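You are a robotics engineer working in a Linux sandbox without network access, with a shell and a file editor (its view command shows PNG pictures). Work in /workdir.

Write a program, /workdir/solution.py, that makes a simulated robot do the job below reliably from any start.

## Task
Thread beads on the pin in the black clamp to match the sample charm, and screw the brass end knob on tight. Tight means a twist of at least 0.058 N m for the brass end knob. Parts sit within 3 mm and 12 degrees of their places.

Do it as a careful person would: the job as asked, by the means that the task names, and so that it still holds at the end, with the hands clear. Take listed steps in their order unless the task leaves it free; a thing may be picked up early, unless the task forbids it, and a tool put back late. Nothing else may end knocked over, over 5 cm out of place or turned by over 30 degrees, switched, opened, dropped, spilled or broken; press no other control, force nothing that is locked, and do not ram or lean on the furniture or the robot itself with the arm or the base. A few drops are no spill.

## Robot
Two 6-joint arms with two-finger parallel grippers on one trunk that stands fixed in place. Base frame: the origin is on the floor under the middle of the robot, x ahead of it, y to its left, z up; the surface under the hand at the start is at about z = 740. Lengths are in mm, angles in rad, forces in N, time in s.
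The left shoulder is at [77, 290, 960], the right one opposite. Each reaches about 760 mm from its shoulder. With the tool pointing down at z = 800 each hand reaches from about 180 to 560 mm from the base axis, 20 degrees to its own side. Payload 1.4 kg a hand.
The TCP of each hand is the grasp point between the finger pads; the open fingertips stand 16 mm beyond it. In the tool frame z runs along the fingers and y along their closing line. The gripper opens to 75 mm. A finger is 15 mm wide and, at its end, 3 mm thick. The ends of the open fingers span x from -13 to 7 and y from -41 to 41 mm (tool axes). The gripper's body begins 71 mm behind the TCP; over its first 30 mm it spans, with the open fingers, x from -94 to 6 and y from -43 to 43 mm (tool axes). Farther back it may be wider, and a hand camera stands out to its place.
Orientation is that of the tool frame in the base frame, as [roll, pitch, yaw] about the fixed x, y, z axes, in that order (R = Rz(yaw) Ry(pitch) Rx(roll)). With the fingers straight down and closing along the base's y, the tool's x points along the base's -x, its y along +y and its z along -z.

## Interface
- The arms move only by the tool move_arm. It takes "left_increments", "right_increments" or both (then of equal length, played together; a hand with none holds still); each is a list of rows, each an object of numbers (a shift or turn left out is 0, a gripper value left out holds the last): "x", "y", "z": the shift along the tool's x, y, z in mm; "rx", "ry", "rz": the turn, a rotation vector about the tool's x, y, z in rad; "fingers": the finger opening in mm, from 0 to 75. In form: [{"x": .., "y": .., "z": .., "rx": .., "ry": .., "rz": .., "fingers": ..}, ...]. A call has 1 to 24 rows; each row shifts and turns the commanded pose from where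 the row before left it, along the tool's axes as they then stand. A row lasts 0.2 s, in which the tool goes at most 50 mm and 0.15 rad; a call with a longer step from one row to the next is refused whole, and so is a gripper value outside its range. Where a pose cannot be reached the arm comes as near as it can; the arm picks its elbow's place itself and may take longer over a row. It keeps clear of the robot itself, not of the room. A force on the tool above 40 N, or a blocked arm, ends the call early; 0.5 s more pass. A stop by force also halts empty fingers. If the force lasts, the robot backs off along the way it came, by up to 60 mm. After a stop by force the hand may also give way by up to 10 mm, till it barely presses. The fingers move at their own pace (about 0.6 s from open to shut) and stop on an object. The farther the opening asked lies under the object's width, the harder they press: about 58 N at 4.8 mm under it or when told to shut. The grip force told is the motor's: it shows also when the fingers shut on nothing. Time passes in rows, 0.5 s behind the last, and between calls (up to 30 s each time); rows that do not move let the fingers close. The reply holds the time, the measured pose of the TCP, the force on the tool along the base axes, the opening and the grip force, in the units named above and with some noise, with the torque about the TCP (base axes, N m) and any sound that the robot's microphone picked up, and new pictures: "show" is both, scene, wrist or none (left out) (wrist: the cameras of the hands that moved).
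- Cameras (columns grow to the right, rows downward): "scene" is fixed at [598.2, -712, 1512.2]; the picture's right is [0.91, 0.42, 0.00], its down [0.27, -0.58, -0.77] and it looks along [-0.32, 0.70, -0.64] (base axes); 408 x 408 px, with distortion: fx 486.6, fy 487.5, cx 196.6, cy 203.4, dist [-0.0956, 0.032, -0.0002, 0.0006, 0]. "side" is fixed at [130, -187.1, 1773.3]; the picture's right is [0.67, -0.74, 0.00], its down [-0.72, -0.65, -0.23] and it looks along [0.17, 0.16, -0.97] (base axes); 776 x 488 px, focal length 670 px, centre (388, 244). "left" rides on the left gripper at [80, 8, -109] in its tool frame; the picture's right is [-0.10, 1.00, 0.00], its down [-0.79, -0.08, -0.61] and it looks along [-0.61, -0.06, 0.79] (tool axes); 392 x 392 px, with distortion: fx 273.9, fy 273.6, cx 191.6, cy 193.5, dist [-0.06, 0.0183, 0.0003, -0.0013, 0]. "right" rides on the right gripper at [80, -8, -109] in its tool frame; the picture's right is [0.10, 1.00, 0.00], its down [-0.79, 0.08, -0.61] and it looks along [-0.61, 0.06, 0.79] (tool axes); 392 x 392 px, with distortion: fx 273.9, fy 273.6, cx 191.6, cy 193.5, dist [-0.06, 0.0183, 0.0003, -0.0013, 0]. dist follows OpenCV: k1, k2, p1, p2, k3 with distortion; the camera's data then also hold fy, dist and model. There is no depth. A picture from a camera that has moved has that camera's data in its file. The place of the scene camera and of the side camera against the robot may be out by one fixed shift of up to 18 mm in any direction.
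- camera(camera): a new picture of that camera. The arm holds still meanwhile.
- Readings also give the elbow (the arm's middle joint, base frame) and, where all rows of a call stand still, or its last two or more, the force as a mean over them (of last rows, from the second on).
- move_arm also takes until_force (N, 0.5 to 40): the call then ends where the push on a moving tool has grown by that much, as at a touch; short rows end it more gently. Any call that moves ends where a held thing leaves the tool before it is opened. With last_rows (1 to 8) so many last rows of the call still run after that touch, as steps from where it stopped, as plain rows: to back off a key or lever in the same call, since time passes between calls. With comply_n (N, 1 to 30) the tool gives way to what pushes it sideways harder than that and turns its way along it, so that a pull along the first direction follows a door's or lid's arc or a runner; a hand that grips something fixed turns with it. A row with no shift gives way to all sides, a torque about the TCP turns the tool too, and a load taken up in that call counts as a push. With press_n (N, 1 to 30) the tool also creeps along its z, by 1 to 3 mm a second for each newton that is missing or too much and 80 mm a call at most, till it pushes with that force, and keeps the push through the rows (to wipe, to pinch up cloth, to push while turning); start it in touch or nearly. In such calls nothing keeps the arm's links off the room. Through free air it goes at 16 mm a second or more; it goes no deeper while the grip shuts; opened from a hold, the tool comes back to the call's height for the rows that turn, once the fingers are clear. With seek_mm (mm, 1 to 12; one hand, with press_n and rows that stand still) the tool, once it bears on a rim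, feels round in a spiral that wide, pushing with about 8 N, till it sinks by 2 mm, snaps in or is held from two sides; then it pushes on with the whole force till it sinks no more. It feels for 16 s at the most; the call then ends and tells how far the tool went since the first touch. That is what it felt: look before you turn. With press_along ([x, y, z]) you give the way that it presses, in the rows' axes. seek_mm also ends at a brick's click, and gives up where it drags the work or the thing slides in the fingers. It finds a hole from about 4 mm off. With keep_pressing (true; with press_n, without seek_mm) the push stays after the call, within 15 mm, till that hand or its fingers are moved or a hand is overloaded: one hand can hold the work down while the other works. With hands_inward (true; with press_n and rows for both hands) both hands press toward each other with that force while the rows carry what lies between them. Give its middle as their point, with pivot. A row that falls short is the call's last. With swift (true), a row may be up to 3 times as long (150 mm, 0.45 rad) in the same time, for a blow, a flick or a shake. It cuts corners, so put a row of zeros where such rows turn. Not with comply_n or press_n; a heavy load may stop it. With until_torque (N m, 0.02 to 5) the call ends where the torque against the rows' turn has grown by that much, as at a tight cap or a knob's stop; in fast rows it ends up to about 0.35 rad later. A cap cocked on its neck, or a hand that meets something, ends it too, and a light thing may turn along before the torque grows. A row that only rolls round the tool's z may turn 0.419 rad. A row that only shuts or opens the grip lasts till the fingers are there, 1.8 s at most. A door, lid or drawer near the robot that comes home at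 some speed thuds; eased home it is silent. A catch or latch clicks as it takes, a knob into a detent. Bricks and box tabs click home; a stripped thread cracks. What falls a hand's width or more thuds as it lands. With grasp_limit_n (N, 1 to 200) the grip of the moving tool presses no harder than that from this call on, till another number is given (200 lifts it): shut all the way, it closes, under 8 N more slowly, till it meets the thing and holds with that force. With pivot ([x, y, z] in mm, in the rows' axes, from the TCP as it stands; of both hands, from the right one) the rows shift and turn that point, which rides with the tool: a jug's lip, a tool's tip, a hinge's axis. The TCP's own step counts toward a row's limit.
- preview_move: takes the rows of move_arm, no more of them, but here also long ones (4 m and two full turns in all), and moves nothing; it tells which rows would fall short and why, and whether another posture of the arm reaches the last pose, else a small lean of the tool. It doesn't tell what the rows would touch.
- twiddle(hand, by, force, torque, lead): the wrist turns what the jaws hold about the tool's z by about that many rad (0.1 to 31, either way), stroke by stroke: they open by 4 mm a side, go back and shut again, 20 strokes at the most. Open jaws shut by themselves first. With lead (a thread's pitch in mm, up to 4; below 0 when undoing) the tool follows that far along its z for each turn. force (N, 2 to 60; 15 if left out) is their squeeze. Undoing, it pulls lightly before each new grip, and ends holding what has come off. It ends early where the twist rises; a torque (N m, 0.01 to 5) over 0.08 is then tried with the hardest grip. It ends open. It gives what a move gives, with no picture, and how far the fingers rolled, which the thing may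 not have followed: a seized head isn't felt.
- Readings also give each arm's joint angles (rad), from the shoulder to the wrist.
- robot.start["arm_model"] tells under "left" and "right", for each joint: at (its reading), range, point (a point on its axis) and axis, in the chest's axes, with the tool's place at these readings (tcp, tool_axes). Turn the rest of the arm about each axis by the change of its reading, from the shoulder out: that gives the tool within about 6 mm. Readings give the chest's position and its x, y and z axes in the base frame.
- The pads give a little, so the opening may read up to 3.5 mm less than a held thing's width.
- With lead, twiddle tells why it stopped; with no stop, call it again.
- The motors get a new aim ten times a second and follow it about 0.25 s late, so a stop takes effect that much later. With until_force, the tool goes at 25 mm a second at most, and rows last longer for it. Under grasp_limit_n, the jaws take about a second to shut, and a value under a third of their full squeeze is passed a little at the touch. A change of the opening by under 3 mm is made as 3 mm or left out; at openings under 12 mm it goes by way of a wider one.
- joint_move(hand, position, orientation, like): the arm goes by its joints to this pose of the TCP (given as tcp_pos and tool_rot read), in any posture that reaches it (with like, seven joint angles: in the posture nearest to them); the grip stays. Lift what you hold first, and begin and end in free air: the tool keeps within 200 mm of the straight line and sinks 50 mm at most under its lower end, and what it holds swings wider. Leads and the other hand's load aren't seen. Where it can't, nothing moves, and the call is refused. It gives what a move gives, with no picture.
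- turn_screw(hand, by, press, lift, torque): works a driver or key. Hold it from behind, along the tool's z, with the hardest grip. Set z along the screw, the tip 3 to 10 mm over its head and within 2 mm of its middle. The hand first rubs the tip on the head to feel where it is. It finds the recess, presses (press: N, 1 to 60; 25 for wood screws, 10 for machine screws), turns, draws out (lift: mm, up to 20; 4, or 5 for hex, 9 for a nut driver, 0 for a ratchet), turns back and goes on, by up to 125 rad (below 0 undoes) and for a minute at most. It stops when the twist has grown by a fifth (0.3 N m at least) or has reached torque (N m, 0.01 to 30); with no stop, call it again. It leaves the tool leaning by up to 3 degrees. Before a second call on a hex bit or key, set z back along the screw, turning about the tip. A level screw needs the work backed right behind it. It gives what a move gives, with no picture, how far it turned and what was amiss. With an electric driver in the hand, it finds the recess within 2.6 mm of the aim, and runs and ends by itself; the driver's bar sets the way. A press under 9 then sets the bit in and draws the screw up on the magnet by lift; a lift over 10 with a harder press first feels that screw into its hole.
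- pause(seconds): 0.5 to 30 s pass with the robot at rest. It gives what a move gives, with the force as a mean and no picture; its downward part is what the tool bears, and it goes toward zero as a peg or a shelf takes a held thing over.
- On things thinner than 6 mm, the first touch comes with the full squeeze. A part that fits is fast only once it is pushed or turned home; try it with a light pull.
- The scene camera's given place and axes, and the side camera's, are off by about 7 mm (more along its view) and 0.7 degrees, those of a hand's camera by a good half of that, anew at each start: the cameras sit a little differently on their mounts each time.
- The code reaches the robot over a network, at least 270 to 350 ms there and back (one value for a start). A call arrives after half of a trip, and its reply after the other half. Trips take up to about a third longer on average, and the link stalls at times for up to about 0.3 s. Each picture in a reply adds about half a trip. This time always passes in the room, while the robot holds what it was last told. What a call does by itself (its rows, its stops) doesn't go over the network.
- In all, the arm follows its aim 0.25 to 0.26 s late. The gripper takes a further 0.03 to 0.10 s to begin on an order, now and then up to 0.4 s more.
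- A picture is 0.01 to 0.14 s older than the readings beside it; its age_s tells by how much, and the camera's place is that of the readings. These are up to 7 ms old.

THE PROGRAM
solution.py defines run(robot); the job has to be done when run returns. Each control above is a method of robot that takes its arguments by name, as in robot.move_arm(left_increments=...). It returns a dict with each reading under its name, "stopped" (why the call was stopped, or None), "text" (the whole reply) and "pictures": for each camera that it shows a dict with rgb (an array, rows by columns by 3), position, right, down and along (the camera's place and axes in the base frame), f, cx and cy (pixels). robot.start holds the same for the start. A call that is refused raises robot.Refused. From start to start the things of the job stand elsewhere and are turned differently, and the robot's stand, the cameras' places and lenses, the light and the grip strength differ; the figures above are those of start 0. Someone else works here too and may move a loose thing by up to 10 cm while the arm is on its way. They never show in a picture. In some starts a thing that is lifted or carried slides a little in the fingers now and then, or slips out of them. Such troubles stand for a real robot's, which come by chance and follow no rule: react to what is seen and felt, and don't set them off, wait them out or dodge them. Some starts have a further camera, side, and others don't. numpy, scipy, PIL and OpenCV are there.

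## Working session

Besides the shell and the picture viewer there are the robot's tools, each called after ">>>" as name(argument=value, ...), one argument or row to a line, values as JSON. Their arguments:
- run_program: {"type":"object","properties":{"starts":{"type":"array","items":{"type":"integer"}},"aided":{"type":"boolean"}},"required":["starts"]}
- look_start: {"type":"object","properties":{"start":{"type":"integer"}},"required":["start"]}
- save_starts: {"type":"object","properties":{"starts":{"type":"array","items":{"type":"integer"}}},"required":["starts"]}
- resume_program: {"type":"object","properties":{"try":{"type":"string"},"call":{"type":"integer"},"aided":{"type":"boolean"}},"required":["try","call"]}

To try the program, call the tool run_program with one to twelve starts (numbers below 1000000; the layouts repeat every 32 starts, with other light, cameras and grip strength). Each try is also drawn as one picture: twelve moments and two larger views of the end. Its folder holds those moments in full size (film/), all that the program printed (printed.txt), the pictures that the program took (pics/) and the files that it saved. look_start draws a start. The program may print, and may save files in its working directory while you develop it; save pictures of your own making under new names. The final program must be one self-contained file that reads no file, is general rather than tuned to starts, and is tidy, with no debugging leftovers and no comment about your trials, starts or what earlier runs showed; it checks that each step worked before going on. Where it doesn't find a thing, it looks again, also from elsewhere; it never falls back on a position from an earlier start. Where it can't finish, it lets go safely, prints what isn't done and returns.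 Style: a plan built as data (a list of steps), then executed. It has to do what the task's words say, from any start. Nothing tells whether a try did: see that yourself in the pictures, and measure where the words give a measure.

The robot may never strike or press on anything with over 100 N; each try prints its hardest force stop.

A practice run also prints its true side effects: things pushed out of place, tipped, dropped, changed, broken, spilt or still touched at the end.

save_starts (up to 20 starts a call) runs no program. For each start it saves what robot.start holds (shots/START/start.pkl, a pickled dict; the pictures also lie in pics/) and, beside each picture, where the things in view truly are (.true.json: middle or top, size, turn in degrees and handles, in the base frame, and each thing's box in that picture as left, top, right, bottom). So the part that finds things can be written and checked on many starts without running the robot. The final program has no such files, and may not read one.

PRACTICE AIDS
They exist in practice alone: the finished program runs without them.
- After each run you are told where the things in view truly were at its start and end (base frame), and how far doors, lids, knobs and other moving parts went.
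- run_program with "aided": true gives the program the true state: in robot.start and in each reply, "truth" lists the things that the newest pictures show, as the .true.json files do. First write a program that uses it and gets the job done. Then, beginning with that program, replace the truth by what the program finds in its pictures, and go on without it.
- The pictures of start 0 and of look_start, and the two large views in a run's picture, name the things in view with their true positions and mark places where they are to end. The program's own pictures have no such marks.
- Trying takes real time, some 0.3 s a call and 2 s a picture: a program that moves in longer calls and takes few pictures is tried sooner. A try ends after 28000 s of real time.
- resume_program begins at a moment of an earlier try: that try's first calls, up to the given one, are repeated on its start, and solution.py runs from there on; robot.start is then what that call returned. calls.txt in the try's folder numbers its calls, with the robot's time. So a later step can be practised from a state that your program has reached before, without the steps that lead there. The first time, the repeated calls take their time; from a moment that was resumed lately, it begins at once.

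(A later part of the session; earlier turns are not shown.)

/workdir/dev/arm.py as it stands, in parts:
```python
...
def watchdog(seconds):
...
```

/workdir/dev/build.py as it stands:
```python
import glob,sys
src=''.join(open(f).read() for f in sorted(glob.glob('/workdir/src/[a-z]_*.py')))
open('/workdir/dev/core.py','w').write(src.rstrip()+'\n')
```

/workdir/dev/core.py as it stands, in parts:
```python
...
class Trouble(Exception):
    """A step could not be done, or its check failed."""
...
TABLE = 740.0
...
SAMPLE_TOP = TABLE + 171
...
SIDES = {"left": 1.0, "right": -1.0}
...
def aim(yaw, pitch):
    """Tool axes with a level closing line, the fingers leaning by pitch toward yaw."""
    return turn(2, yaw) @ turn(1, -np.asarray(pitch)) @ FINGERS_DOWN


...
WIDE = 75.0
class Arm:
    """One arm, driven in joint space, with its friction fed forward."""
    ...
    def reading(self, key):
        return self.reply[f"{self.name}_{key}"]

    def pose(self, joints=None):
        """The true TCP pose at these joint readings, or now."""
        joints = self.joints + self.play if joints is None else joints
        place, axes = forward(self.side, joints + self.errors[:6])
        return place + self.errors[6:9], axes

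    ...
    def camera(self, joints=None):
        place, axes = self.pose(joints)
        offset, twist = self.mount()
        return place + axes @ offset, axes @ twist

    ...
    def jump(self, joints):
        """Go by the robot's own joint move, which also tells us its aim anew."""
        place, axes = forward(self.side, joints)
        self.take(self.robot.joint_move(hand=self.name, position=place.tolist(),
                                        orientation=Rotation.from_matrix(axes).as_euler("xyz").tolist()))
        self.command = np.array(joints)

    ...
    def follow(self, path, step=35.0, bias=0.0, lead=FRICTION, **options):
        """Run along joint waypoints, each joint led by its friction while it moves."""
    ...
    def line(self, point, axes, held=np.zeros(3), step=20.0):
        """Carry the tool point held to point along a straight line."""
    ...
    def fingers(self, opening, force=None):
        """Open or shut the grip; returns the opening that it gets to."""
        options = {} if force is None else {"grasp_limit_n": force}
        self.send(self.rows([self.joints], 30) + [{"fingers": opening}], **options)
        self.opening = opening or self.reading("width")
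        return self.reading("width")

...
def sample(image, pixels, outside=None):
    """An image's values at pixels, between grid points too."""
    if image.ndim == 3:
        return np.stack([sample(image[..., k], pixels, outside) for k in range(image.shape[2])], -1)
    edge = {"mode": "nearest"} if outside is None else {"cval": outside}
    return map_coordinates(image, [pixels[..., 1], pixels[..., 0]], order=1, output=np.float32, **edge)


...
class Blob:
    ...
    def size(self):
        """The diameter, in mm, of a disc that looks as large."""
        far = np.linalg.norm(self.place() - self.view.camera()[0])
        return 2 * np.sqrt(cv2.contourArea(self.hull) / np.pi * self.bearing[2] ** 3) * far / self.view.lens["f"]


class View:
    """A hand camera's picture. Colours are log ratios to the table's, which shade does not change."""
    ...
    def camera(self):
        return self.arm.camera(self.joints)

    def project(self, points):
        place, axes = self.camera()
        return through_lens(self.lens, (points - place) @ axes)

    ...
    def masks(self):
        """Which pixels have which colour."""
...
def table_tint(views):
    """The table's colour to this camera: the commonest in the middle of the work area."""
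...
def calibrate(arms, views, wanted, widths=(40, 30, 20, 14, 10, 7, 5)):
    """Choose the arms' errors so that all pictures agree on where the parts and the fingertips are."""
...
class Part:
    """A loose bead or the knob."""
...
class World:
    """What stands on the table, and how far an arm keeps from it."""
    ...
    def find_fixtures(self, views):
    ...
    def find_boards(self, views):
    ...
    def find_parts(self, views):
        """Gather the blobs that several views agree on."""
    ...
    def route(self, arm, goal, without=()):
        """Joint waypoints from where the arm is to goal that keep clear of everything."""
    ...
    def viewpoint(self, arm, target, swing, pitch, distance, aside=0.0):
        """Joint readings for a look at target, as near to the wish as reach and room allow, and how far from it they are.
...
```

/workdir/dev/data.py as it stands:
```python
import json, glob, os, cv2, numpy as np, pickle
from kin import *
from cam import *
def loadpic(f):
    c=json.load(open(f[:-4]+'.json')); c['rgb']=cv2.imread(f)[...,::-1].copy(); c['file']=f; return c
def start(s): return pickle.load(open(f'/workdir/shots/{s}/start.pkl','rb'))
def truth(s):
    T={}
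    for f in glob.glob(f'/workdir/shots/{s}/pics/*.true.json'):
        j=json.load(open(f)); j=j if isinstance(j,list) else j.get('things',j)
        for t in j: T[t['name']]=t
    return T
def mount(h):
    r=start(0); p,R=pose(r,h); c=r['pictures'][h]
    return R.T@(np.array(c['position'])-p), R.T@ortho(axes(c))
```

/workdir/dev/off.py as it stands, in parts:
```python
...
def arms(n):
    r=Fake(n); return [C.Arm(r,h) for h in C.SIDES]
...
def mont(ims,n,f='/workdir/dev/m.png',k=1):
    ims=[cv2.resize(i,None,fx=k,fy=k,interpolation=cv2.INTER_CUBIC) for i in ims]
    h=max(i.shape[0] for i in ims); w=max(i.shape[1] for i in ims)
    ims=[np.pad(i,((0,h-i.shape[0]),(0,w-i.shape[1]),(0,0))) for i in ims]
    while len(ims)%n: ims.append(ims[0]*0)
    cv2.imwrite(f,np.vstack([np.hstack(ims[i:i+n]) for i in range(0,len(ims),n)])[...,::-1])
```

```bash
cd /workdir; cat > src/k_job.py <<'EOF'


# ---------------------------------------------------------------- the job

PARKED = deg([20, -2, 5, -8, 0, 0])
SURVEY = ((230, 290, 0, 0), (420, 300, 25, 8), (620, 290, -20, 0), (630, 110, 25, -8), (470, 140, -35, 0),
          (560, -40, -10, 0), (380, 10, 15, -10), (300, -90, 20, 0), (200, 60, -10, 10), (300, 130, 35, 0))


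class Job:
    def __init__(self, robot):
        self.arms = [Arm(robot, name) for name in SIDES]
        self.world = World(self.arms)
        self.views = []

    def park(self, arm):
        goal = PARKED * (arm.side, 1, 1, 1, 1, 1)
        if np.abs(arm.joints - goal).max() > deg(4):
            arm.follow(self.world.route(arm, goal))

    def go(self, arm, goal, without=()):
        """Take one arm to joint readings by a clear way, the other one being parked."""
        for other in self.arms:
            if other is not arm:
                self.park(other)
        arm.follow(self.world.route(arm, goal, without))

    def look(self, arm, target, swing, pitch, distance, aside=0.0):
        joints = self.world.viewpoint(arm, target, swing, pitch, distance, aside)[0]
        if joints is None:
            raise Trouble(f"the {arm.name} hand finds no place to look from")
        self.go(arm, joints)
        return arm.look()

    def get_ready(self):
        for arm in self.arms:
            arm.jump(arm.joints)
            place, axes = arm.pose()
            if place[2] < SAMPLE_TOP + 60:
                arm.line(np.r_[place[:2], SAMPLE_TOP + 75], aim(np.arctan2(-axes[0, 1], axes[1, 1]), deg(5)))
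            if arm.reading("width") < WIDE - 2:
                arm.fingers(WIDE)

    def survey(self):
        """Look over the table with both hands, learn the arms' errors and find the things."""
        world, views = self.world, []
        for arm in self.arms:
            own = [self.look(arm, np.array([x, y * arm.side, TABLE]), deg(swing * arm.side), deg(-12), 330, deg(aside * arm.side))
                   for x, y, swing, aside in SURVEY]
            arm.table_tint = table_tint(own)
            views += own
        self.views = views
        calibrate(self.arms, views, lambda blob: True)
        world.find_fixtures(views)
        calibrate(self.arms, views, world.is_loose, (7, 5, 4, 3, 3))
        world.find_fixtures(views)
        world.find_boards(views)
        world.find_parts(views)
EOF
python dev/build.py
cat > dev/trial.py <<'EOF'
"""helpers for trials: logs the views for offline use"""
import core as C, numpy as np, pickle, time, traceback
from arm import watchdog
np.set_printoptions(precision=2,suppress=True,linewidth=200)
LOG=[]; TAG=['']; TRUTH={}
_look=C.Arm.look
def note(r):
    for t in r.get('truth',[]): TRUTH[t['name']]=t
def look(self):
    r=self.robot.camera(camera=self.name); note(r)
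    v=C.View(self,r['pictures'][self.name]); v.index=len(LOG)+1
    LOG.append(dict(arm=self.name,joints=v.joints,opening=v.opening,errors=self.errors.copy(),tint=self.table_tint,tag=TAG[0],truth={t['name']:t for t in r.get('truth',[])},width=self.reading('width')))
    return v
C.Arm.look=look
def save(**k): pickle.dump(dict(views=LOG,**k),open('log.pkl','wb'))
EOF
cat > solution.py <<'EOF'
import sys; sys.path.insert(0,'/workdir/dev')
from trial import *
deg=C.deg
def run(robot):
    watchdog(1200); note(robot.start); J=C.Job(robot); W=J.world
    try:
        J.get_ready(); TAG[0]='survey'; J.survey()
        print('pin',W.pin,TRUTH['charm pin']['centre'],'sample',W.sample,TRUTH['sample charm']['centre'],np.array(W.scores),len(W.boards))
        off=np.r_[W.pin-TRUTH['charm pin']['centre'][:2],0]
        names=[n for n in TRUTH if n.endswith('bead') or 'knob' in n]
        for n in names:
            c=TRUTH[n]['centre']+off
            if min(np.linalg.norm(p.middle-c) for p in W.parts)>14: print('MISSED',n,c); W.parts.append(C.Part('x',c))
        print(len(W.parts),'parts')
        for arm in J.arms:
            for n in names:
                c=TRUTH[n]['centre']+off
                if (c[1]>0)!=(arm.side>0): continue
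                TAG[0]=n
                for sw in (-50,0,50): J.look(arm,c,deg(sw),deg(5),170)
            if (W.sample[1]>0)==(arm.side>0):
                TAG[0]='sample'
                for sw in (-35,0,35): J.look(arm,np.r_[W.sample,850],deg(sw),deg(35),230)
            if (W.pin[1]>0)==(arm.side>0):
                TAG[0]='pin'
                for sw in (-25,0,25): J.look(arm,np.r_[W.pin,895],deg(sw),deg(30),175)
    except Exception: traceback.print_exc(file=sys.stdout)
    save(pin=W.pin,sample=W.sample,boards=W.boards,truth=TRUTH)
EOF
cat > dev/mock2.py <<'EOF'
"""dry run with recorded survey pictures is not possible; just check the moves up to the survey's end"""
EOF
timeout 200 python dev/mock.py 19 2>&1 | tail -8
```

```text
Traceback (most recent call last):
  File "/workdir/solution.py", line 8, in run
    print('pin',W.pin,TRUTH['charm pin']['centre'],'sample',W.sample,TRUTH['sample charm']['centre'],np.array(W.scores),len(W.boards))
                      ~~~~~^^^^^^^^^^^^^
KeyError: 'charm pin'
mock 19 calls 45
```

>>> run_program(
  starts=[0,5,11,15,16,18,19,21,23,25,26,31],
  aided=true,
)

```text
start 0: the program ran to its end; ended at 230 s after 122 calls; force stops 0; side effects: none; picture: runs/013_start0/film.png
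truly, at the start (base frame, mm): red round bead middle [217.0, 83.0, 749.0], turned -153.0 degrees; cream cube bead middle [498.0, -46.0, 748.0], turned 33.0 degrees; teal barrel bead middle [538.0, -77.0, 751.0], turned -58.0 degrees; yellow round bead middle [575.0, 92.0, 749.0], turned 38.0 degrees; blue cube bead middle [305.0, 41.0, 748.0], turned -146.0 degrees; cream round bead middle [180.0, -127.0, 749.0], turned 121.0 degrees; brass end knob middle [435.0, 24.0, 748.0], turned -98.0 degrees; charm pin middle [365.0, 20.0, 826.0], turned -90.0 degrees; teal round bead middle [335.0, 161.0, 757.0], turned -90.0 degrees; red cube bead middle [287.0, 161.0, 756.0], turned -90.0 degrees; pale bead board middle [335.0, 185.0, 747.0], turned -90.0 degrees; short bearing block middle [395.0, -532.0, 766.0], turned -90.0 degrees; bearing cap middle [395.0, -442.0, 754.0], turned -90.0 degrees; bearing cap middle [395.0, -487.0, 754.0], turned -90.0 degrees; short bearing block middle [395.0, -577.0, 766.0], turned -90.0 degrees; sample charm middle [496.0, 92.0, 825.0], turned -57.0 degrees
truly, at the end (base frame, mm): red round bead middle [217.0, 83.0, 749.0], turned -153.0 degrees; cream cube bead middle [498.0, -46.0, 748.0], turned 33.0 degrees; teal barrel bead middle [538.0, -77.0, 751.0], turned -58.0 degrees; yellow round bead middle [575.0, 92.0, 749.0], turned 38.0 degrees; blue cube bead middle [305.0, 41.0, 748.0], turned -146.0 degrees; cream round bead middle [180.0, -127.0, 749.0], turned 121.0 degrees; brass end knob middle [435.0, 24.0, 748.0], turned -98.0 degrees; blue barrel bead middle [335.0, -121.0, 759.0], turned -90.0 degrees; dark bead board middle [335.0, -145.0, 747.0], turned -90.0 degrees; charm pin middle [365.0, 20.0, 826.0],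 turned -90.0 degrees; sample charm middle [496.0, 92.0, 825.0], turned -57.0 degrees; teal round bead middle [335.0, 161.0, 757.0], turned -90.0 degrees; red cube bead middle [287.0, 161.0, 756.0], turned -90.0 degrees; pale bead board middle [335.0, 185.0, 747.0], turned -90.0 degrees; bearing cap middle [395.0, -442.0, 754.0], turned -90.0 degrees; bearing cap middle [395.0, -487.0, 754.0], turned -90.0 degrees
pin [365.  20.] [365.0, 20.0, 826.0] sample [498.  93.] [496.0, 92.0, 825.0] [0.42 0.83] 2
10 parts

start 5: the program ran to its end; ended at 219 s after 119 calls; force stops 0; side effects: none; picture: runs/013_start5/film.png
truly, at the start (base frame, mm): red round bead middle [426.0, -288.0, 749.0], turned 34.0 degrees; cream cube bead middle [358.0, 232.0, 748.0], turned 158.0 degrees; teal barrel bead middle [330.0, 69.0, 751.0], turned -116.0 degrees; yellow round bead middle [656.0, 197.0, 749.0], turned 40.0 degrees; blue cube bead middle [443.0, -43.0, 748.0], turned -141.0 degrees; cream round bead middle [694.0, -245.0, 749.0], turned 148.0 degrees; brass end knob middle [429.0, -98.0, 748.0], turned 10.0 degrees; red cube bead middle [437.0, 111.0, 756.0], turned -90.0 degrees; blue barrel bead middle [498.0, -168.0, 759.0], turned -86.0 degrees; teal round bead middle [485.0, 111.0, 757.0], turned -90.0 degrees; dark bead board middle [500.0, -192.0, 747.0], turned -86.0 degrees; pale bead board middle [485.0, 135.0, 747.0], turned -90.0 degrees; charm pin middle [515.0, -30.0, 826.0], turned -90.0 degrees
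truly, at the end (base frame, mm): red round bead middle [426.0, -288.0, 749.0], turned 34.0 degrees; cream cube bead middle [358.0, 232.0, 748.0], turned 158.0 degrees; teal barrel bead middle [330.0, 69.0, 751.0], turned -116.0 degrees; yellow round bead middle [656.0, 197.0, 749.0], turned 40.0 degrees; blue cube bead middle [443.0, -43.0, 748.0], turned -141.0 degrees; cream round bead middle [694.0, -245.0, 749.0], turned 148.0 degrees; brass end knob middle [429.0, -98.0, 748.0], turned 10.0 degrees; charm pin middle [515.0, -30.0, 826.0], turned -90.0 degrees; sample charm middle [673.0, -37.0, 825.0], turned -51.0 degrees; blue barrel bead middle [498.0, -168.0, 759.0], turned -86.0 degrees; teal round bead middle [485.0, 111.0, 757.0], turned -90.0 degrees; red cube bead middle [437.0, 111.0, 756.0], turned -90.0 degrees; dark bead board middle [500.0, -192.0, 747.0], turned -86.0 degrees; pale bead board middle [485.0, 135.0, 747.0], turned -90.0 degrees
pin [517. -31.] [515.0, -30.0, 826.0] sample [678. -39.] [673.0, -37.0, 825.0] [0.45 0.8 ] 2
10 parts

start 11: the program ran to its end; ended at 221 s after 119 calls; force stops 0; side effects: none; picture: runs/013_start11/film.png
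truly, at the start (base frame, mm): red round bead middle [496.0, -185.0, 749.0], turned -18.0 degrees; cream cube bead middle [298.0, 73.0, 748.0], turned 129.0 degrees; teal barrel bead middle [441.0, -8.0, 751.0], turned 83.0 degrees; yellow round bead middle [384.0, 18.0, 750.0], turned -49.0 degrees; blue cube bead middle [251.0, -11.0, 748.0], turned -160.0 degrees; cream round bead middle [573.0, -81.0, 749.0], turned 34.0 degrees; brass end knob middle [485.0, 100.0, 748.0], turned -81.0 degrees; charm pin middle [415.0, 70.0, 826.0], turned -90.0 degrees; blue barrel bead middle [385.0, -71.0, 759.0], turned -90.0 degrees; dark bead board middle [385.0, -95.0, 747.0], turned -90.0 degrees; red cube bead middle [337.0, 211.0, 756.0], turned -90.0 degrees; teal round bead middle [385.0, 211.0, 757.0], turned -90.0 degrees; pale bead board middle [385.0, 235.0, 747.0], turned -90.0 degrees; bearing cap middle [445.0, -392.0, 754.0], turned -90.0 degrees; sample charm middle [573.0, 138.0, 825.0], turned -88.0 degrees; bearing cap middle [445.0, -437.0, 754.0], turned -90.0 degrees
truly, at the end (base frame, mm): red round bead middle [496.0, -185.0, 749.0], turned -18.0 degrees; cream cube bead middle [298.0, 73.0, 748.0], turned 129.0 degrees; teal barrel bead middle [441.0, -8.0, 751.0], turned 83.0 degrees; yellow round bead middle [384.0, 18.0, 750.0], turned -49.0 degrees; blue cube bead middle [251.0, -11.0, 748.0], turned -160.0 degrees; cream round bead middle [573.0, -81.0, 749.0], turned 34.0 degrees; brass end knob middle [485.0, 100.0, 748.0], turned -81.0 degrees; blue barrel bead middle [385.0, -71.0, 759.0], turned -90.0 degrees; dark bead board middle [385.0, -95.0, 747.0], turned -90.0 degrees; charm pin middle [415.0, 70.0, 826.0], turned -90.0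 degrees; sample charm middle [573.0, 138.0, 825.0], turned -88.0 degrees; teal round bead middle [385.0, 211.0, 757.0], turned -90.0 degrees; red cube bead middle [337.0, 211.0, 756.0], turned -90.0 degrees; pale bead board middle [385.0, 235.0, 747.0], turned -90.0 degrees; bearing cap middle [445.0, -392.0, 754.0], turned -90.0 degrees; bearing cap middle [445.0, -437.0, 754.0], turned -90.0 degrees
pin [415.  73.] [415.0, 70.0, 826.0] sample [576. 142.] [573.0, 138.0, 825.0] [0.53 0.87] 2
10 parts

start 15: the program ran to its end; ended at 227 s after 119 calls; force stops 0; side effects: none; picture: runs/013_start15/film.png
truly, at the start (base frame, mm): red round bead middle [356.0, 24.0, 750.0], turned -34.0 degrees; cream cube bead middle [580.0, 223.0, 748.0], turned 82.0 degrees; teal barrel bead middle [266.0, 40.0, 751.0], turned 122.0 degrees; yellow round bead middle [330.0, 99.0, 749.0], turned -175.0 degrees; blue cube bead middle [279.0, 134.0, 748.0], turned -88.0 degrees; cream round bead middle [282.0, -86.0, 749.0], turned -136.0 degrees; brass end knob middle [450.0, 185.0, 748.0], turned 64.0 degrees; red cube bead middle [337.0, 261.0, 756.0], turned -90.0 degrees; teal round bead middle [385.0, 261.0, 757.0], turned -90.0 degrees; charm pin middle [415.0, 120.0, 826.0], turned -90.0 degrees; pale bead board middle [385.0, 285.0, 747.0], turned -90.0 degrees; blue barrel bead middle [425.0, -17.0, 759.0], turned -62.0 degrees; dark bead board middle [437.0, -39.0, 747.0], turned -62.0 degrees; sample charm middle [522.0, 132.0, 825.0], turned -55.0 degrees; bearing cap middle [445.0, -342.0, 754.0], turned -90.0 degrees; bearing cap middle [445.0, -387.0, 754.0], turned -90.0 degrees
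truly, at the end (base frame, mm): red round bead middle [356.0, 24.0, 750.0], turned -34.0 degrees; cream cube bead middle [580.0, 223.0, 748.0], turned 82.0 degrees; teal barrel bead middle [266.0, 40.0, 751.0], turned 122.0 degrees; yellow round bead middle [330.0, 99.0, 749.0], turned -175.0 degrees; blue cube bead middle [279.0, 134.0, 748.0], turned -88.0 degrees; cream round bead middle [282.0, -86.0, 749.0], turned -136.0 degrees; brass end knob middle [450.0, 185.0, 748.0], turned 64.0 degrees; blue barrel bead middle [425.0, -17.0, 759.0], turned -62.0 degrees; dark bead board middle [437.0, -39.0, 747.0], turned -62.0 degrees; charm pin middle [415.0, 120.0, 826.0], turned -90.0 degrees; sample charm middle [522.0, 132.0, 825.0], turned -55.0 degrees; teal round bead middle [385.0, 261.0, 757.0], turned -90.0 degrees; red cube bead middle [337.0, 261.0, 756.0], turned -90.0 degrees; pale bead board middle [385.0, 285.0, 747.0], turned -90.0 degrees; bearing cap middle [445.0, -342.0, 754.0], turned -90.0 degrees; top bridge middle [585.0, -390.0, 761.0], turned -90.0 degrees
pin [416. 127.] [415.0, 120.0, 826.0] sample [526. 138.] [522.0, 132.0, 825.0] [0.5  0.89] 2
10 parts

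start 16: the program ran to its end; ended at 215 s after 120 calls; force stops 0; side effects: none; picture: runs/013_start16/film.png
truly, at the start (base frame, mm): red round bead middle [626.0, -125.0, 750.0], turned 24.0 degrees; cream cube bead middle [383.0, 281.0, 748.0], turned -10.0 degrees; teal barrel bead middle [420.0, -117.0, 751.0], turned -110.0 degrees; yellow round bead middle [361.0, 43.0, 749.0], turned -49.0 degrees; blue cube bead middle [589.0, 207.0, 748.0], turned 64.0 degrees; cream round bead middle [579.0, -28.0, 757.0], turned 72.0 degrees; brass end knob middle [431.0, 102.0, 748.0], turned -16.0 degrees; red cube bead middle [437.0, 261.0, 756.0], turned -90.0 degrees; charm pin middle [515.0, 120.0, 826.0], turned -90.0 degrees; teal round bead middle [485.0, 261.0, 757.0], turned -90.0 degrees; pale bead board middle [485.0, 285.0, 747.0], turned -90.0 degrees; dark bead board middle [545.0, -4.0, 747.0], turned -100.0 degrees; blue barrel bead middle [549.0, 19.0, 759.0], turned -100.0 degrees; bearing cap middle [545.0, -342.0, 754.0], turned -90.0 degrees; sample charm middle [627.0, 130.0, 825.0], turned -76.0 degrees; bearing cap middle [545.0, -387.0, 754.0], turned -90.0 degrees
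truly, at the end (base frame, mm): red round bead middle [626.0, -125.0, 750.0], turned 24.0 degrees; cream cube bead middle [383.0, 281.0, 748.0], turned -10.0 degrees; teal barrel bead middle [420.0, -117.0, 751.0], turned -110.0 degrees; yellow round bead middle [361.0, 43.0, 749.0], turned -49.0 degrees; blue cube bead middle [589.0, 207.0, 748.0], turned 64.0 degrees; cream round bead middle [579.0, -28.0, 757.0], turned 72.0 degrees; brass end knob middle [431.0, 102.0, 748.0], turned -16.0 degrees; dark bead board middle [545.0, -4.0, 747.0], turned -100.0 degrees; blue barrel bead middle [549.0, 19.0, 759.0], turned -100.0 degrees; charm pin middle [515.0, 120.0, 826.0], turned -90.0 degrees; sample charm middle [627.0, 130.0, 825.0], turned -76.0 degrees; bearing cap middle [545.0, -342.0, 754.0], turned -90.0 degrees; teal round bead middle [485.0, 261.0, 757.0], turned -90.0 degrees; red cube bead middle [437.0, 261.0, 756.0], turned -90.0 degrees; bearing cap middle [545.0, -387.0, 754.0], turned -90.0 degrees; pale bead board middle [485.0, 285.0, 747.0], turned -90.0 degrees
pin [519. 126.] [515.0, 120.0, 826.0] sample [634. 134.] [627.0, 130.0, 825.0] [0.46 0.84] 2
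10 parts

start 18: the program ran to its end; ended at 228 s after 118 calls; force stops 0; side effects: none; picture: runs/013_start18/film.png
truly, at the start (base frame, mm): red round bead middle [432.0, -3.0, 749.0], turned 39.0 degrees; cream cube bead middle [399.0, -101.0, 748.0], turned 39.0 degrees; teal barrel bead middle [611.0, -42.0, 751.0], turned 79.0 degrees; yellow round bead middle [612.0, -84.0, 749.0], turned 131.0 degrees; blue cube bead middle [353.0, -146.0, 748.0], turned 101.0 degrees; cream round bead middle [456.0, -354.0, 749.0], turned -136.0 degrees; brass end knob middle [491.0, -125.0, 749.0], turned -21.0 degrees; blue barrel bead middle [485.0, -221.0, 759.0], turned -90.0 degrees; charm pin middle [515.0, -80.0, 826.0], turned -90.0 degrees; dark bead board middle [485.0, -245.0, 747.0], turned -90.0 degrees; red cube bead middle [437.0, 61.0, 756.0], turned -90.0 degrees; teal round bead middle [485.0, 61.0, 757.0], turned -90.0 degrees; pale bead board middle [485.0, 85.0, 747.0], turned -90.0 degrees
truly, at the end (base frame, mm): red round bead middle [432.0, -3.0, 749.0], turned 39.0 degrees; cream cube bead middle [464.0, -65.0, 748.0], turned -1.0 degrees; teal barrel bead middle [611.0, -42.0, 751.0], turned 79.0 degrees; yellow round bead middle [612.0, -84.0, 749.0], turned 131.0 degrees; blue cube bead middle [353.0, -146.0, 748.0], turned 101.0 degrees; cream round bead middle [456.0, -354.0, 749.0], turned -136.0 degrees; brass end knob middle [491.0, -125.0, 749.0], turned -21.0 degrees; charm pin middle [515.0, -80.0, 826.0], turned -90.0 degrees; blue barrel bead middle [485.0, -221.0, 759.0], turned -90.0 degrees; teal round bead middle [485.0, 61.0, 757.0], turned -90.0 degrees; red cube bead middle [437.0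, 61.0, 756.0], turned -90.0 degrees; dark bead board middle [485.0, -245.0, 747.0], turned -90.0 degrees; sample charm middle [654.0, 44.0, 825.0], turned -67.0 degrees; pale bead board middle [485.0, 85.0, 747.0], turned -90.0 degrees
pin [518. -78.] [515.0, -80.0, 826.0] sample [659.  44.] [654.0, 44.0, 825.0] [0.41 0.77] 2
10 parts

start 19: the program ran to its end; ended at 228 s after 121 calls; force stops 0; side effects: none; picture: runs/013_start19/film.png
truly, at the start (base frame, mm): red round bead middle [553.0, 201.0, 749.0], turned 35.0 degrees; cream cube bead middle [415.0, 141.0, 748.0], turned 72.0 degrees; teal barrel bead middle [367.0, 158.0, 751.0], turned -154.0 degrees; yellow round bead middle [629.0, 251.0, 749.0], turned -34.0 degrees; blue cube bead middle [407.0, 384.0, 748.0], turned -160.0 degrees; cream round bead middle [507.0, 51.0, 749.0], turned -156.0 degrees; brass end knob middle [452.0, 186.0, 748.0], turned -116.0 degrees; bearing cap middle [545.0, -342.0, 754.0], turned -90.0 degrees; bearing cap middle [545.0, -387.0, 754.0], turned -90.0 degrees; short bearing block middle [545.0, -432.0, 766.0], turned -90.0 degrees; short bearing block middle [545.0, -477.0, 766.0], turned -90.0 degrees; tall bearing block middle [545.0, -522.0, 771.0], turned -90.0 degrees; dark bead board middle [485.0, -45.0, 747.0], turned -90.0 degrees; wide parts board middle [625.0, -455.0, 748.0], turned -90.0 degrees; red cube bead middle [437.0, 261.0, 756.0], turned -90.0 degrees; blue barrel bead middle [485.0, -21.0, 759.0], turned -90.0 degrees
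truly, at the end (base frame, mm): red round bead middle [553.0, 201.0, 749.0], turned 35.0 degrees; cream cube bead middle [415.0, 141.0, 748.0], turned 72.0 degrees; teal barrel bead middle [367.0, 158.0, 751.0], turned -154.0 degrees; yellow round bead middle [629.0, 251.0, 749.0], turned -34.0 degrees; blue cube bead middle [407.0, 384.0, 748.0], turned -160.0 degrees; cream round bead middle [507.0, 51.0, 749.0], turned -156.0 degrees; brass end knob middle [452.0, 186.0, 748.0], turned -116.0 degrees; blue barrel bead middle [485.0, -21.0, 759.0], turned -90.0 degrees; dark bead board middle [485.0, -45.0, 747.0], turned -90.0 degrees; charm pin middle [515.0, 120.0, 826.0], turned -90.0 degrees; sample charm middle [608.0, 132.0, 825.0], turned -67.0 degrees; teal round bead middle [485.0, 261.0, 757.0], turned -90.0 degrees; red cube bead middle [437.0, 261.0, 756.0], turned -90.0 degrees; pale bead board middle [485.0, 285.0, 747.0], turned -90.0 degrees; bearing cap middle [545.0, -342.0, 754.0], turned -90.0 degrees; bearing cap middle [545.0, -387.0, 754.0], turned -90.0 degrees
pin [515. 122.] [515.0, 120.0, 826.0] sample [606. 131.] [608.0, 132.0, 825.0] [0.51 0.85] 2
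10 parts

start 21: the program ran to its end; ended at 216 s after 119 calls; force stops 0; side effects: none; picture: runs/013_start21/film.png
truly, at the start (base frame, mm): red round bead middle [303.0, -180.0, 750.0], turned 72.0 degrees; cream cube bead middle [517.0, 182.0, 748.0], turned -163.0 degrees; teal barrel bead middle [249.0, -103.0, 751.0], turned 38.0 degrees; yellow round bead middle [249.0, 234.0, 749.0], turned -112.0 degrees; blue cube bead middle [390.0, -99.0, 748.0], turned -141.0 degrees; cream round bead middle [292.0, -83.0, 749.0], turned -56.0 degrees; brass end knob middle [500.0, -86.0, 748.0], turned 46.0 degrees; charm pin middle [415.0, 20.0, 826.0], turned -90.0 degrees; blue barrel bead middle [431.0, -171.0, 759.0], turned -92.0 degrees; red cube bead middle [337.0, 161.0, 756.0], turned -90.0 degrees; dark bead board middle [430.0, -195.0, 747.0], turned -92.0 degrees; teal round bead middle [385.0, 161.0, 757.0], turned -90.0 degrees; pale bead board middle [385.0, 185.0, 747.0], turned -90.0 degrees; sample charm middle [535.0, 60.0, 825.0], turned -81.0 degrees; bearing cap middle [445.0, -442.0, 754.0], turned -90.0 degrees; bearing cap middle [445.0, -487.0, 754.0], turned -90.0 degrees
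truly, at the end (base frame, mm): red round bead middle [303.0, -180.0, 750.0], turned 72.0 degrees; cream cube bead middle [517.0, 182.0, 748.0], turned -163.0 degrees; teal barrel bead middle [244.0, -170.0, 751.0], turned 40.0 degrees; yellow round bead middle [249.0, 234.0, 749.0], turned -112.0 degrees; blue cube bead middle [390.0, -99.0, 748.0], turned -141.0 degrees; cream round bead middle [292.0, -83.0, 749.0], turned -56.0 degrees; brass end knob middle [500.0, -86.0, 748.0], turned 46.0 degrees; blue barrel bead middle [431.0, -171.0, 759.0], turned -92.0 degrees; dark bead board middle [430.0, -195.0, 747.0], turned -92.0 degrees; charm pin middle [415.0, 20.0, 826.0], turned -90.0 degrees; sample charm middle [535.0, 60.0, 825.0], turned -81.0 degrees; bearing cap middle [445.0, -442.0, 754.0], turned -90.0 degrees; bearing cap middle [445.0, -487.0, 754.0], turned -90.0 degrees; teal round bead middle [385.0, 161.0, 757.0], turned -90.0 degrees; red cube bead middle [337.0, 161.0, 756.0], turned -90.0 degrees; top bridge middle [585.0, -490.0, 761.0], turned -90.0 degrees
pin [415.  23.] [415.0, 20.0, 826.0] sample [535.  64.] [535.0, 60.0, 825.0] [0.4  0.88] 2
10 parts

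start 23: the program ran to its end; ended at 227 s after 120 calls; force stops 0; side effects: none; picture: runs/013_start23/film.png
truly, at the start (base frame, mm): red round bead middle [430.0, 107.0, 750.0], turned 140.0 degrees; cream cube bead middle [567.0, 299.0, 748.0], turned -51.0 degrees; teal barrel bead middle [400.0, 35.0, 751.0], turned -166.0 degrees; yellow round bead middle [357.0, 172.0, 749.0], turned 150.0 degrees; blue cube bead middle [406.0, 163.0, 748.0], turned 64.0 degrees; cream round bead middle [317.0, 55.0, 749.0], turned 155.0 degrees; brass end knob middle [562.0, 181.0, 748.0], turned 123.0 degrees; red cube bead middle [387.0, 261.0, 756.0], turned -90.0 degrees; teal round bead middle [435.0, 261.0, 757.0], turned -90.0 degrees; pale bead board middle [435.0, 285.0, 747.0], turned -90.0 degrees; blue barrel bead middle [435.0, -21.0, 759.0], turned -90.0 degrees; dark bead board middle [435.0, -45.0, 747.0], turned -90.0 degrees; charm pin middle [465.0, 120.0, 826.0], turned -90.0 degrees; sample charm middle [616.0, 84.0, 825.0], turned -72.0 degrees; bearing cap middle [495.0, -342.0, 754.0], turned -90.0 degrees
truly, at the end (base frame, mm): red round bead middle [430.0, 107.0, 750.0], turned 140.0 degrees; cream cube bead middle [567.0, 299.0, 748.0], turned -51.0 degrees; teal barrel bead middle [400.0, 35.0, 751.0], turned -166.0 degrees; yellow round bead middle [357.0, 172.0, 749.0], turned 150.0 degrees; blue cube bead middle [406.0, 163.0, 748.0], turned 64.0 degrees; cream round bead middle [317.0, 55.0, 749.0], turned 155.0 degrees; brass end knob middle [562.0, 181.0, 748.0], turned 123.0 degrees; blue barrel bead middle [435.0, -21.0, 759.0], turned -90.0 degrees; dark bead board middle [435.0, -45.0, 747.0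], turned -90.0 degrees; charm pin middle [465.0, 120.0, 826.0], turned -90.0 degrees; sample charm middle [616.0, 84.0, 825.0], turned -72.0 degrees; teal round bead middle [435.0, 261.0, 757.0], turned -90.0 degrees; red cube bead middle [387.0, 261.0, 756.0], turned -90.0 degrees; pale bead board middle [435.0, 285.0, 747.0], turned -90.0 degrees
pin [464. 122.] [465.0, 120.0, 826.0] sample [622.  88.] [616.0, 84.0, 825.0] [0.5  0.69] 2
MISSED cream cube bead [566. 301. 748.]
10 parts

start 25: the program ran to its end; ended at 220 s after 119 calls; force stops 0; side effects: none; picture: runs/013_start25/film.png
truly, at the start (base frame, mm): red round bead middle [247.0, 170.0, 749.0], turned -127.0 degrees; cream cube bead middle [501.0, 220.0, 748.0], turned -18.0 degrees; teal barrel bead middle [372.0, -103.0, 747.0], turned -72.0 degrees; yellow round bead middle [382.0, -152.0, 749.0], turned 121.0 degrees; blue cube bead middle [343.0, 58.0, 748.0], turned 124.0 degrees; cream round bead middle [316.0, 11.0, 749.0], turned 122.0 degrees; brass end knob middle [363.0, 8.0, 748.0], turned -40.0 degrees; charm pin middle [415.0, 70.0, 826.0], turned -90.0 degrees; red cube bead middle [337.0, 211.0, 756.0], turned -90.0 degrees; teal round bead middle [385.0, 211.0, 757.0], turned -90.0 degrees; pale bead board middle [385.0, 235.0, 747.0], turned -90.0 degrees; sample charm middle [539.0, 68.0, 825.0], turned -93.0 degrees; blue barrel bead middle [492.0, -43.0, 759.0], turned -81.0 degrees; dark bead board middle [496.0, -67.0, 747.0], turned -81.0 degrees
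truly, at the end (base frame, mm): red round bead middle [247.0, 170.0, 749.0], turned -127.0 degrees; cream cube bead middle [501.0, 220.0, 748.0], turned -18.0 degrees; teal barrel bead middle [372.0, -103.0, 747.0], turned -72.0 degrees; yellow round bead middle [382.0, -152.0, 749.0], turned 121.0 degrees; blue cube bead middle [343.0, 58.0, 748.0], turned 124.0 degrees; cream round bead middle [316.0, 11.0, 749.0], turned 122.0 degrees; brass end knob middle [363.0, 8.0, 748.0], turned -40.0 degrees; blue barrel bead middle [492.0, -43.0, 759.0], turned -81.0 degrees; dark bead board middle [496.0, -67.0, 747.0], turned -81.0 degrees; sample charm middle [539.0, 68.0, 825.0], turned -93.0 degrees; charm pin middle [415.0, 70.0, 826.0], turned -90.0 degrees; teal round bead middle [385.0, 211.0, 757.0], turned -90.0 degrees; red cube bead middle [337.0, 211.0, 756.0], turned -90.0 degrees; pale bead board middle [385.0, 235.0, 747.0], turned -90.0 degrees; bearing cap middle [445.0, -392.0, 754.0], turned -90.0 degrees; bearing cap middle [445.0, -437.0, 754.0], turned -90.0 degrees
pin [417.  73.] [415.0, 70.0, 826.0] sample [539.  69.] [539.0, 68.0, 825.0] [0.46 0.88] 2
10 parts

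start 26: the program ran to its end; ended at 214 s after 118 calls; force stops 0; side effects: none; picture: runs/013_start26/film.png
truly, at the start (base frame, mm): red round bead middle [377.0, 58.0, 749.0], turned 76.0 degrees; cream cube bead middle [576.0, 49.0, 748.0], turned 131.0 degrees; teal barrel bead middle [373.0, -79.0, 751.0], turned -116.0 degrees; yellow round bead middle [399.0, 108.0, 749.0], turned -89.0 degrees; blue cube bead middle [307.0, 60.0, 748.0], turned 33.0 degrees; cream round bead middle [359.0, -30.0, 749.0], turned -78.0 degrees; brass end knob middle [602.0, -85.0, 748.0], turned 110.0 degrees; red cube bead middle [387.0, 211.0, 756.0], turned -90.0 degrees; charm pin middle [465.0, 70.0, 826.0], turned -90.0 degrees; teal round bead middle [435.0, 211.0, 757.0], turned -90.0 degrees; pale bead board middle [435.0, 235.0, 747.0], turned -90.0 degrees; blue barrel bead middle [485.0, -86.0, 759.0], turned -97.0 degrees; dark bead board middle [482.0, -110.0, 747.0], turned -97.0 degrees; bearing cap middle [495.0, -392.0, 754.0], turned -90.0 degrees; bearing cap middle [495.0, -437.0, 754.0], turned -90.0 degrees; sample charm middle [664.0, 88.0, 825.0], turned -106.0 degrees
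truly, at the end (base frame, mm): red round bead middle [377.0, 58.0, 749.0], turned 76.0 degrees; cream cube bead middle [576.0, 49.0, 748.0], turned 131.0 degrees; teal barrel bead middle [373.0, -79.0, 751.0], turned -116.0 degrees; yellow round bead middle [399.0, 108.0, 749.0], turned -89.0 degrees; blue cube bead middle [307.0, 60.0, 748.0], turned 33.0 degrees; cream round bead middle [359.0, -30.0, 749.0], turned -78.0 degrees; brass end knob middle [602.0, -85.0, 748.0], turned 110.0 degrees; blue barrel bead middle [485.0, -86.0, 759.0], turned -97.0 degrees; dark bead board middle [482.0, -110.0, 747.0], turned -97.0 degrees; charm pin middle [465.0, 70.0, 826.0], turned -90.0 degrees; sample charm middle [664.0, 88.0, 825.0], turned -106.0 degrees; teal round bead middle [435.0, 211.0, 757.0], turned -90.0 degrees; red cube bead middle [387.0, 211.0, 756.0], turned -90.0 degrees; bearing cap middle [495.0, -392.0, 754.0], turned -90.0 degrees; pale bead board middle [435.0, 235.0, 747.0], turned -90.0 degrees; bearing cap middle [495.0, -437.0, 754.0], turned -90.0 degrees
pin [469.  76.] [465.0, 70.0, 826.0] sample [667.  96.] [664.0, 88.0, 825.0] [0.49 0.78] 2
10 parts

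start 31: the program ran to its end; ended at 217 s after 118 calls; force stops 0; side effects: none; picture: runs/013_start31/film.png
truly, at the start (base frame, mm): red round bead middle [271.0, 215.0, 749.0], turned 64.0 degrees; cream cube bead middle [262.0, -11.0, 748.0], turned 44.0 degrees; teal barrel bead middle [327.0, -134.0, 759.0], turned 91.0 degrees; yellow round bead middle [397.0, 133.0, 750.0], turned -115.0 degrees; blue cube bead middle [515.0, 288.0, 756.0], turned 88.0 degrees; cream round bead middle [495.0, 24.0, 749.0], turned -106.0 degrees; brass end knob middle [294.0, 87.0, 748.0], turned 46.0 degrees; blue barrel bead middle [338.0, -99.0, 759.0], turned -99.0 degrees; dark bead board middle [334.0, -122.0, 747.0], turned -99.0 degrees; red cube bead middle [436.0, 258.0, 756.0], turned -113.0 degrees; charm pin middle [415.0, 70.0, 826.0], turned -90.0 degrees; teal round bead middle [481.0, 239.0, 757.0], turned -113.0 degrees; pale bead board middle [490.0, 261.0, 747.0], turned -113.0 degrees; sample charm middle [559.0, 73.0, 825.0], turned -63.0 degrees
truly, at the end (base frame, mm): red round bead middle [271.0, 215.0, 749.0], turned 64.0 degrees; cream cube bead middle [262.0, -11.0, 748.0], turned 44.0 degrees; teal barrel bead middle [327.0, -134.0, 759.0], turned 91.0 degrees; yellow round bead middle [397.0, 133.0, 750.0], turned -115.0 degrees; blue cube bead middle [515.0, 288.0, 756.0], turned 88.0 degrees; cream round bead middle [495.0, 24.0, 749.0], turned -106.0 degrees; brass end knob middle [294.0, 87.0, 748.0], turned 46.0 degrees; blue barrel bead middle [338.0, -99.0, 759.0], turned -99.0 degrees; dark bead board middle [334.0, -122.0, 747.0], turned -99.0 degrees; charm pin middle [415.0, 70.0, 826.0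], turned -90.0 degrees; sample charm middle [559.0, 73.0, 825.0], turned -63.0 degrees; bearing cap middle [445.0, -392.0, 754.0], turned -90.0 degrees; red cube bead middle [436.0, 258.0, 756.0], turned -113.0 degrees; bearing cap middle [445.0, -437.0, 754.0], turned -90.0 degrees; teal round bead middle [481.0, 239.0, 757.0], turned -113.0 degrees; pale bead board middle [490.0, 261.0, 747.0], turned -113.0 degrees
pin [415.  71.] [415.0, 70.0, 826.0] sample [560.  72.] [559.0, 73.0, 825.0] [0.55 0.87] 2
10 parts
```

```bash
cd /workdir; cat >> dev/off.py <<'EOF'
def load(run):
    """arms, world, views of a trial that used dev/trial.py"""
    run=f'/workdir/runs/{run}' if not run.startswith('/') else run
    L=pickle.load(open(run+'/log.pkl','rb')); s=int(run.split('start')[1]); A=arms(s); by={a.name:a for a in A}
    files=[f for f in sorted(glob.glob(run+'/pics/*.png')) if f.endswith(('left.png','right.png')) and not f.split('/')[-1].startswith('000')]
    assert len(files)==len(L['views']),(len(files),len(L['views']))
    V=[]
    for f,m in zip(files,L['views']):
        a=by[m['arm']]; v=C.View(a,loadpic(f)); v.joints=m['joints']; v.opening=m['opening']; v.tag=m['tag']; v.meta=m; v.file=f; V.append(v)
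        a.errors=m['errors']; a.table_tint=m['tint']
    W=C.World(A); W.pin,W.sample,W.boards=L['pin'],L['sample'],L['boards']
    return A,W,V,L
def crop(v,p,r=30,k=4,im=None):
    u=v.project(np.array(p,float)); im=v.rgb if im is None else im
    return cv2.resize(cv2.getRectSubPix(im.astype(np.uint8),(2*r,2*r),(float(u[0]),float(u[1]))),None,fx=k,fy=k,interpolation=cv2.INTER_CUBIC)
EOF
cat > dev/t14.py <<'EOF'
from off import *
ims=[]
for s,n in [(0,'brass end knob'),(16,'brass end knob'),(5,'brass end knob'),(18,'brass end knob'),(26,'brass end knob'),(25,'teal barrel bead'),(11,'yellow round bead'),(15,'red round bead'),(21,'red round bead'),(0,'teal barrel bead')]:
    A,W,V,L=load(f'013_start{s}'); t=L['truth'][n]; off=np.r_[W.pin-L['truth']['charm pin']['centre'][:2],0]
    print(s,n,t['tilt'],t['yaw'],t['size'])
    ims+=[crop(v,t['centre']+off,26,5) for v in V if v.tag==n]
mont(ims,6)
EOF
cd dev; timeout 300 python t14.py
```

```text
0 brass end knob 0 -98.0 [17.0, 17.0, 17.0]
16 brass end knob 0 -16.0 [17.0, 17.0, 17.0]
5 brass end knob 97 10.0 [17.0, 17.0, 17.0]
18 brass end knob 135 -21.0 [17.0, 17.0, 17.0]
26 brass end knob 93 110.0 [17.0, 17.0, 17.0]
25 teal barrel bead 84 -72.0 [15.0, 15.0, 22.0]
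11 yellow round bead 106 -49.0 [22.0, 22.0, 19.0]
15 red round bead 106 -34.0 [22.0, 22.0, 19.0]
21 red round bead 43 72.0 [22.0, 22.0, 19.0]
0 teal barrel bead 0 -58.0 [15.0, 15.0, 22.0]
```

View /workdir/dev/m.png

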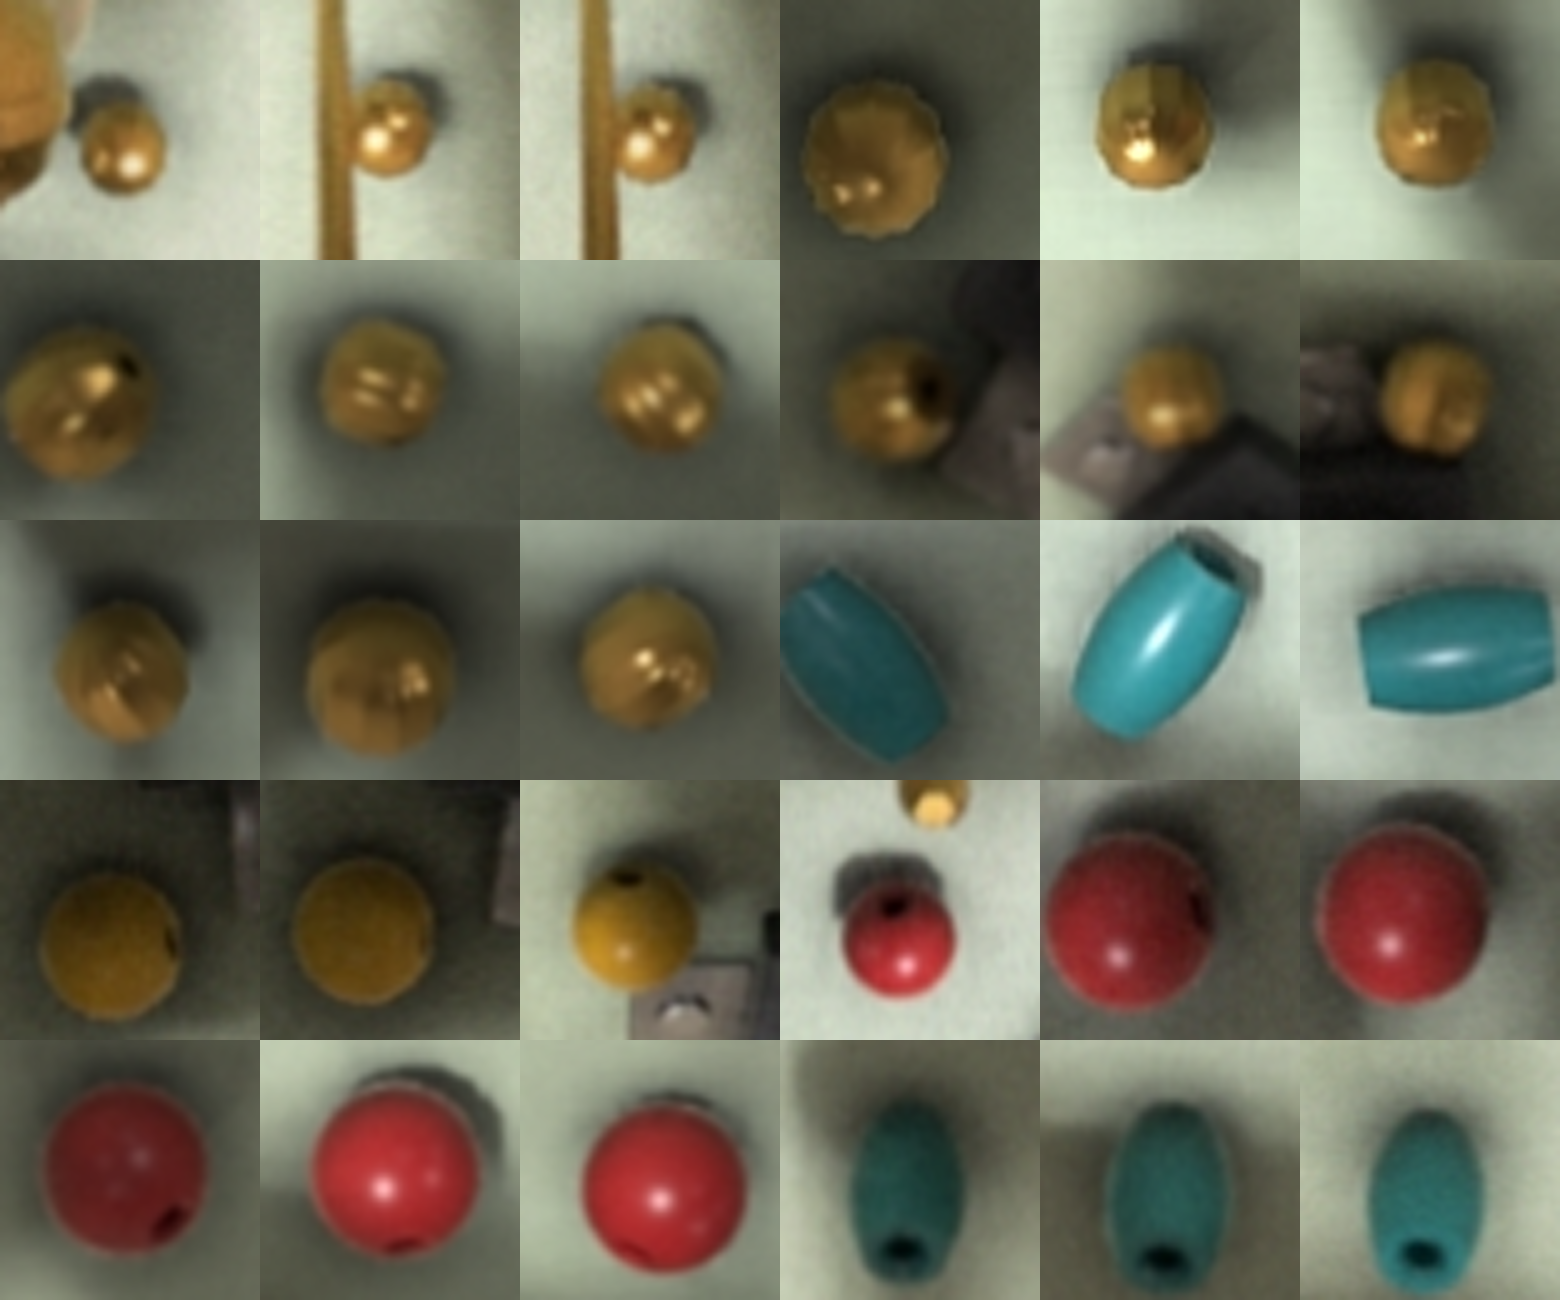

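```bash
cd /workdir; cat > dev/t15.py <<'EOF'
from off import *
from collections import defaultdict
res=defaultdict(list); ims=[]
for s in [0,5,11,15,16,18,19,21,23,25,26,31]:
    A,W,V,L=load(f'013_start{s}'); off=np.r_[W.pin-L['truth']['charm pin']['centre'][:2],0]
    for v in V:
        if v.tag in v.meta['truth']:
            c=v.meta['truth'][v.tag]['centre']+off; u=v.project(c)
            b=[b for b in v.blobs if np.linalg.norm(b.pixel-u)<15]
            res[v.tag].append(b[0].size() if b else np.nan)
            if 'cream' in v.tag and len(res[v.tag])%3==2 or (not b and len(ims)<0):
                im=v.rgb.astype(np.uint8).copy(); ims.append(crop(v,c,32,3))
                m=np.dstack([v.masks['cream']*255,v.masks['table']*120,v.masks['board']*200]); ims.append(crop(v,c,32,3,m))
for n,r in res.items(): print('%-18s'%n,len(r),'missed',np.isnan(r).sum(),np.nanpercentile(r,[0,10,50,90,100]))
mont(ims,8)
EOF
cd dev; timeout 300 python t15.py
```

```text
red round bead     36 missed 10 [17.3  18.04 18.89 19.44 27.96]
yellow round bead  36 missed 3 [19.92 20.38 20.85 22.01 23.01]
blue cube bead     36 missed 1 [17.11 18.07 19.24 19.69 19.97]
brass end knob     36 missed 4 [14.3  15.36 16.49 17.52 18.05]
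teal round bead    36 missed 0 [17.6  18.24 18.76 19.15 19.49]
red cube bead      36 missed 0 [18.15 19.41 20.38 21.   21.32]
cream cube bead    36 missed 5 [10.43 13.95 20.97 22.93 27.47]
teal barrel bead   36 missed 0 [14.89 15.92 16.72 18.22 19.6 ]
cream round bead   36 missed 5 [17.53 19.89 20.99 23.34 29.95]
blue barrel bead   36 missed 0 [14.57 14.99 15.37 15.94 16.42]
```

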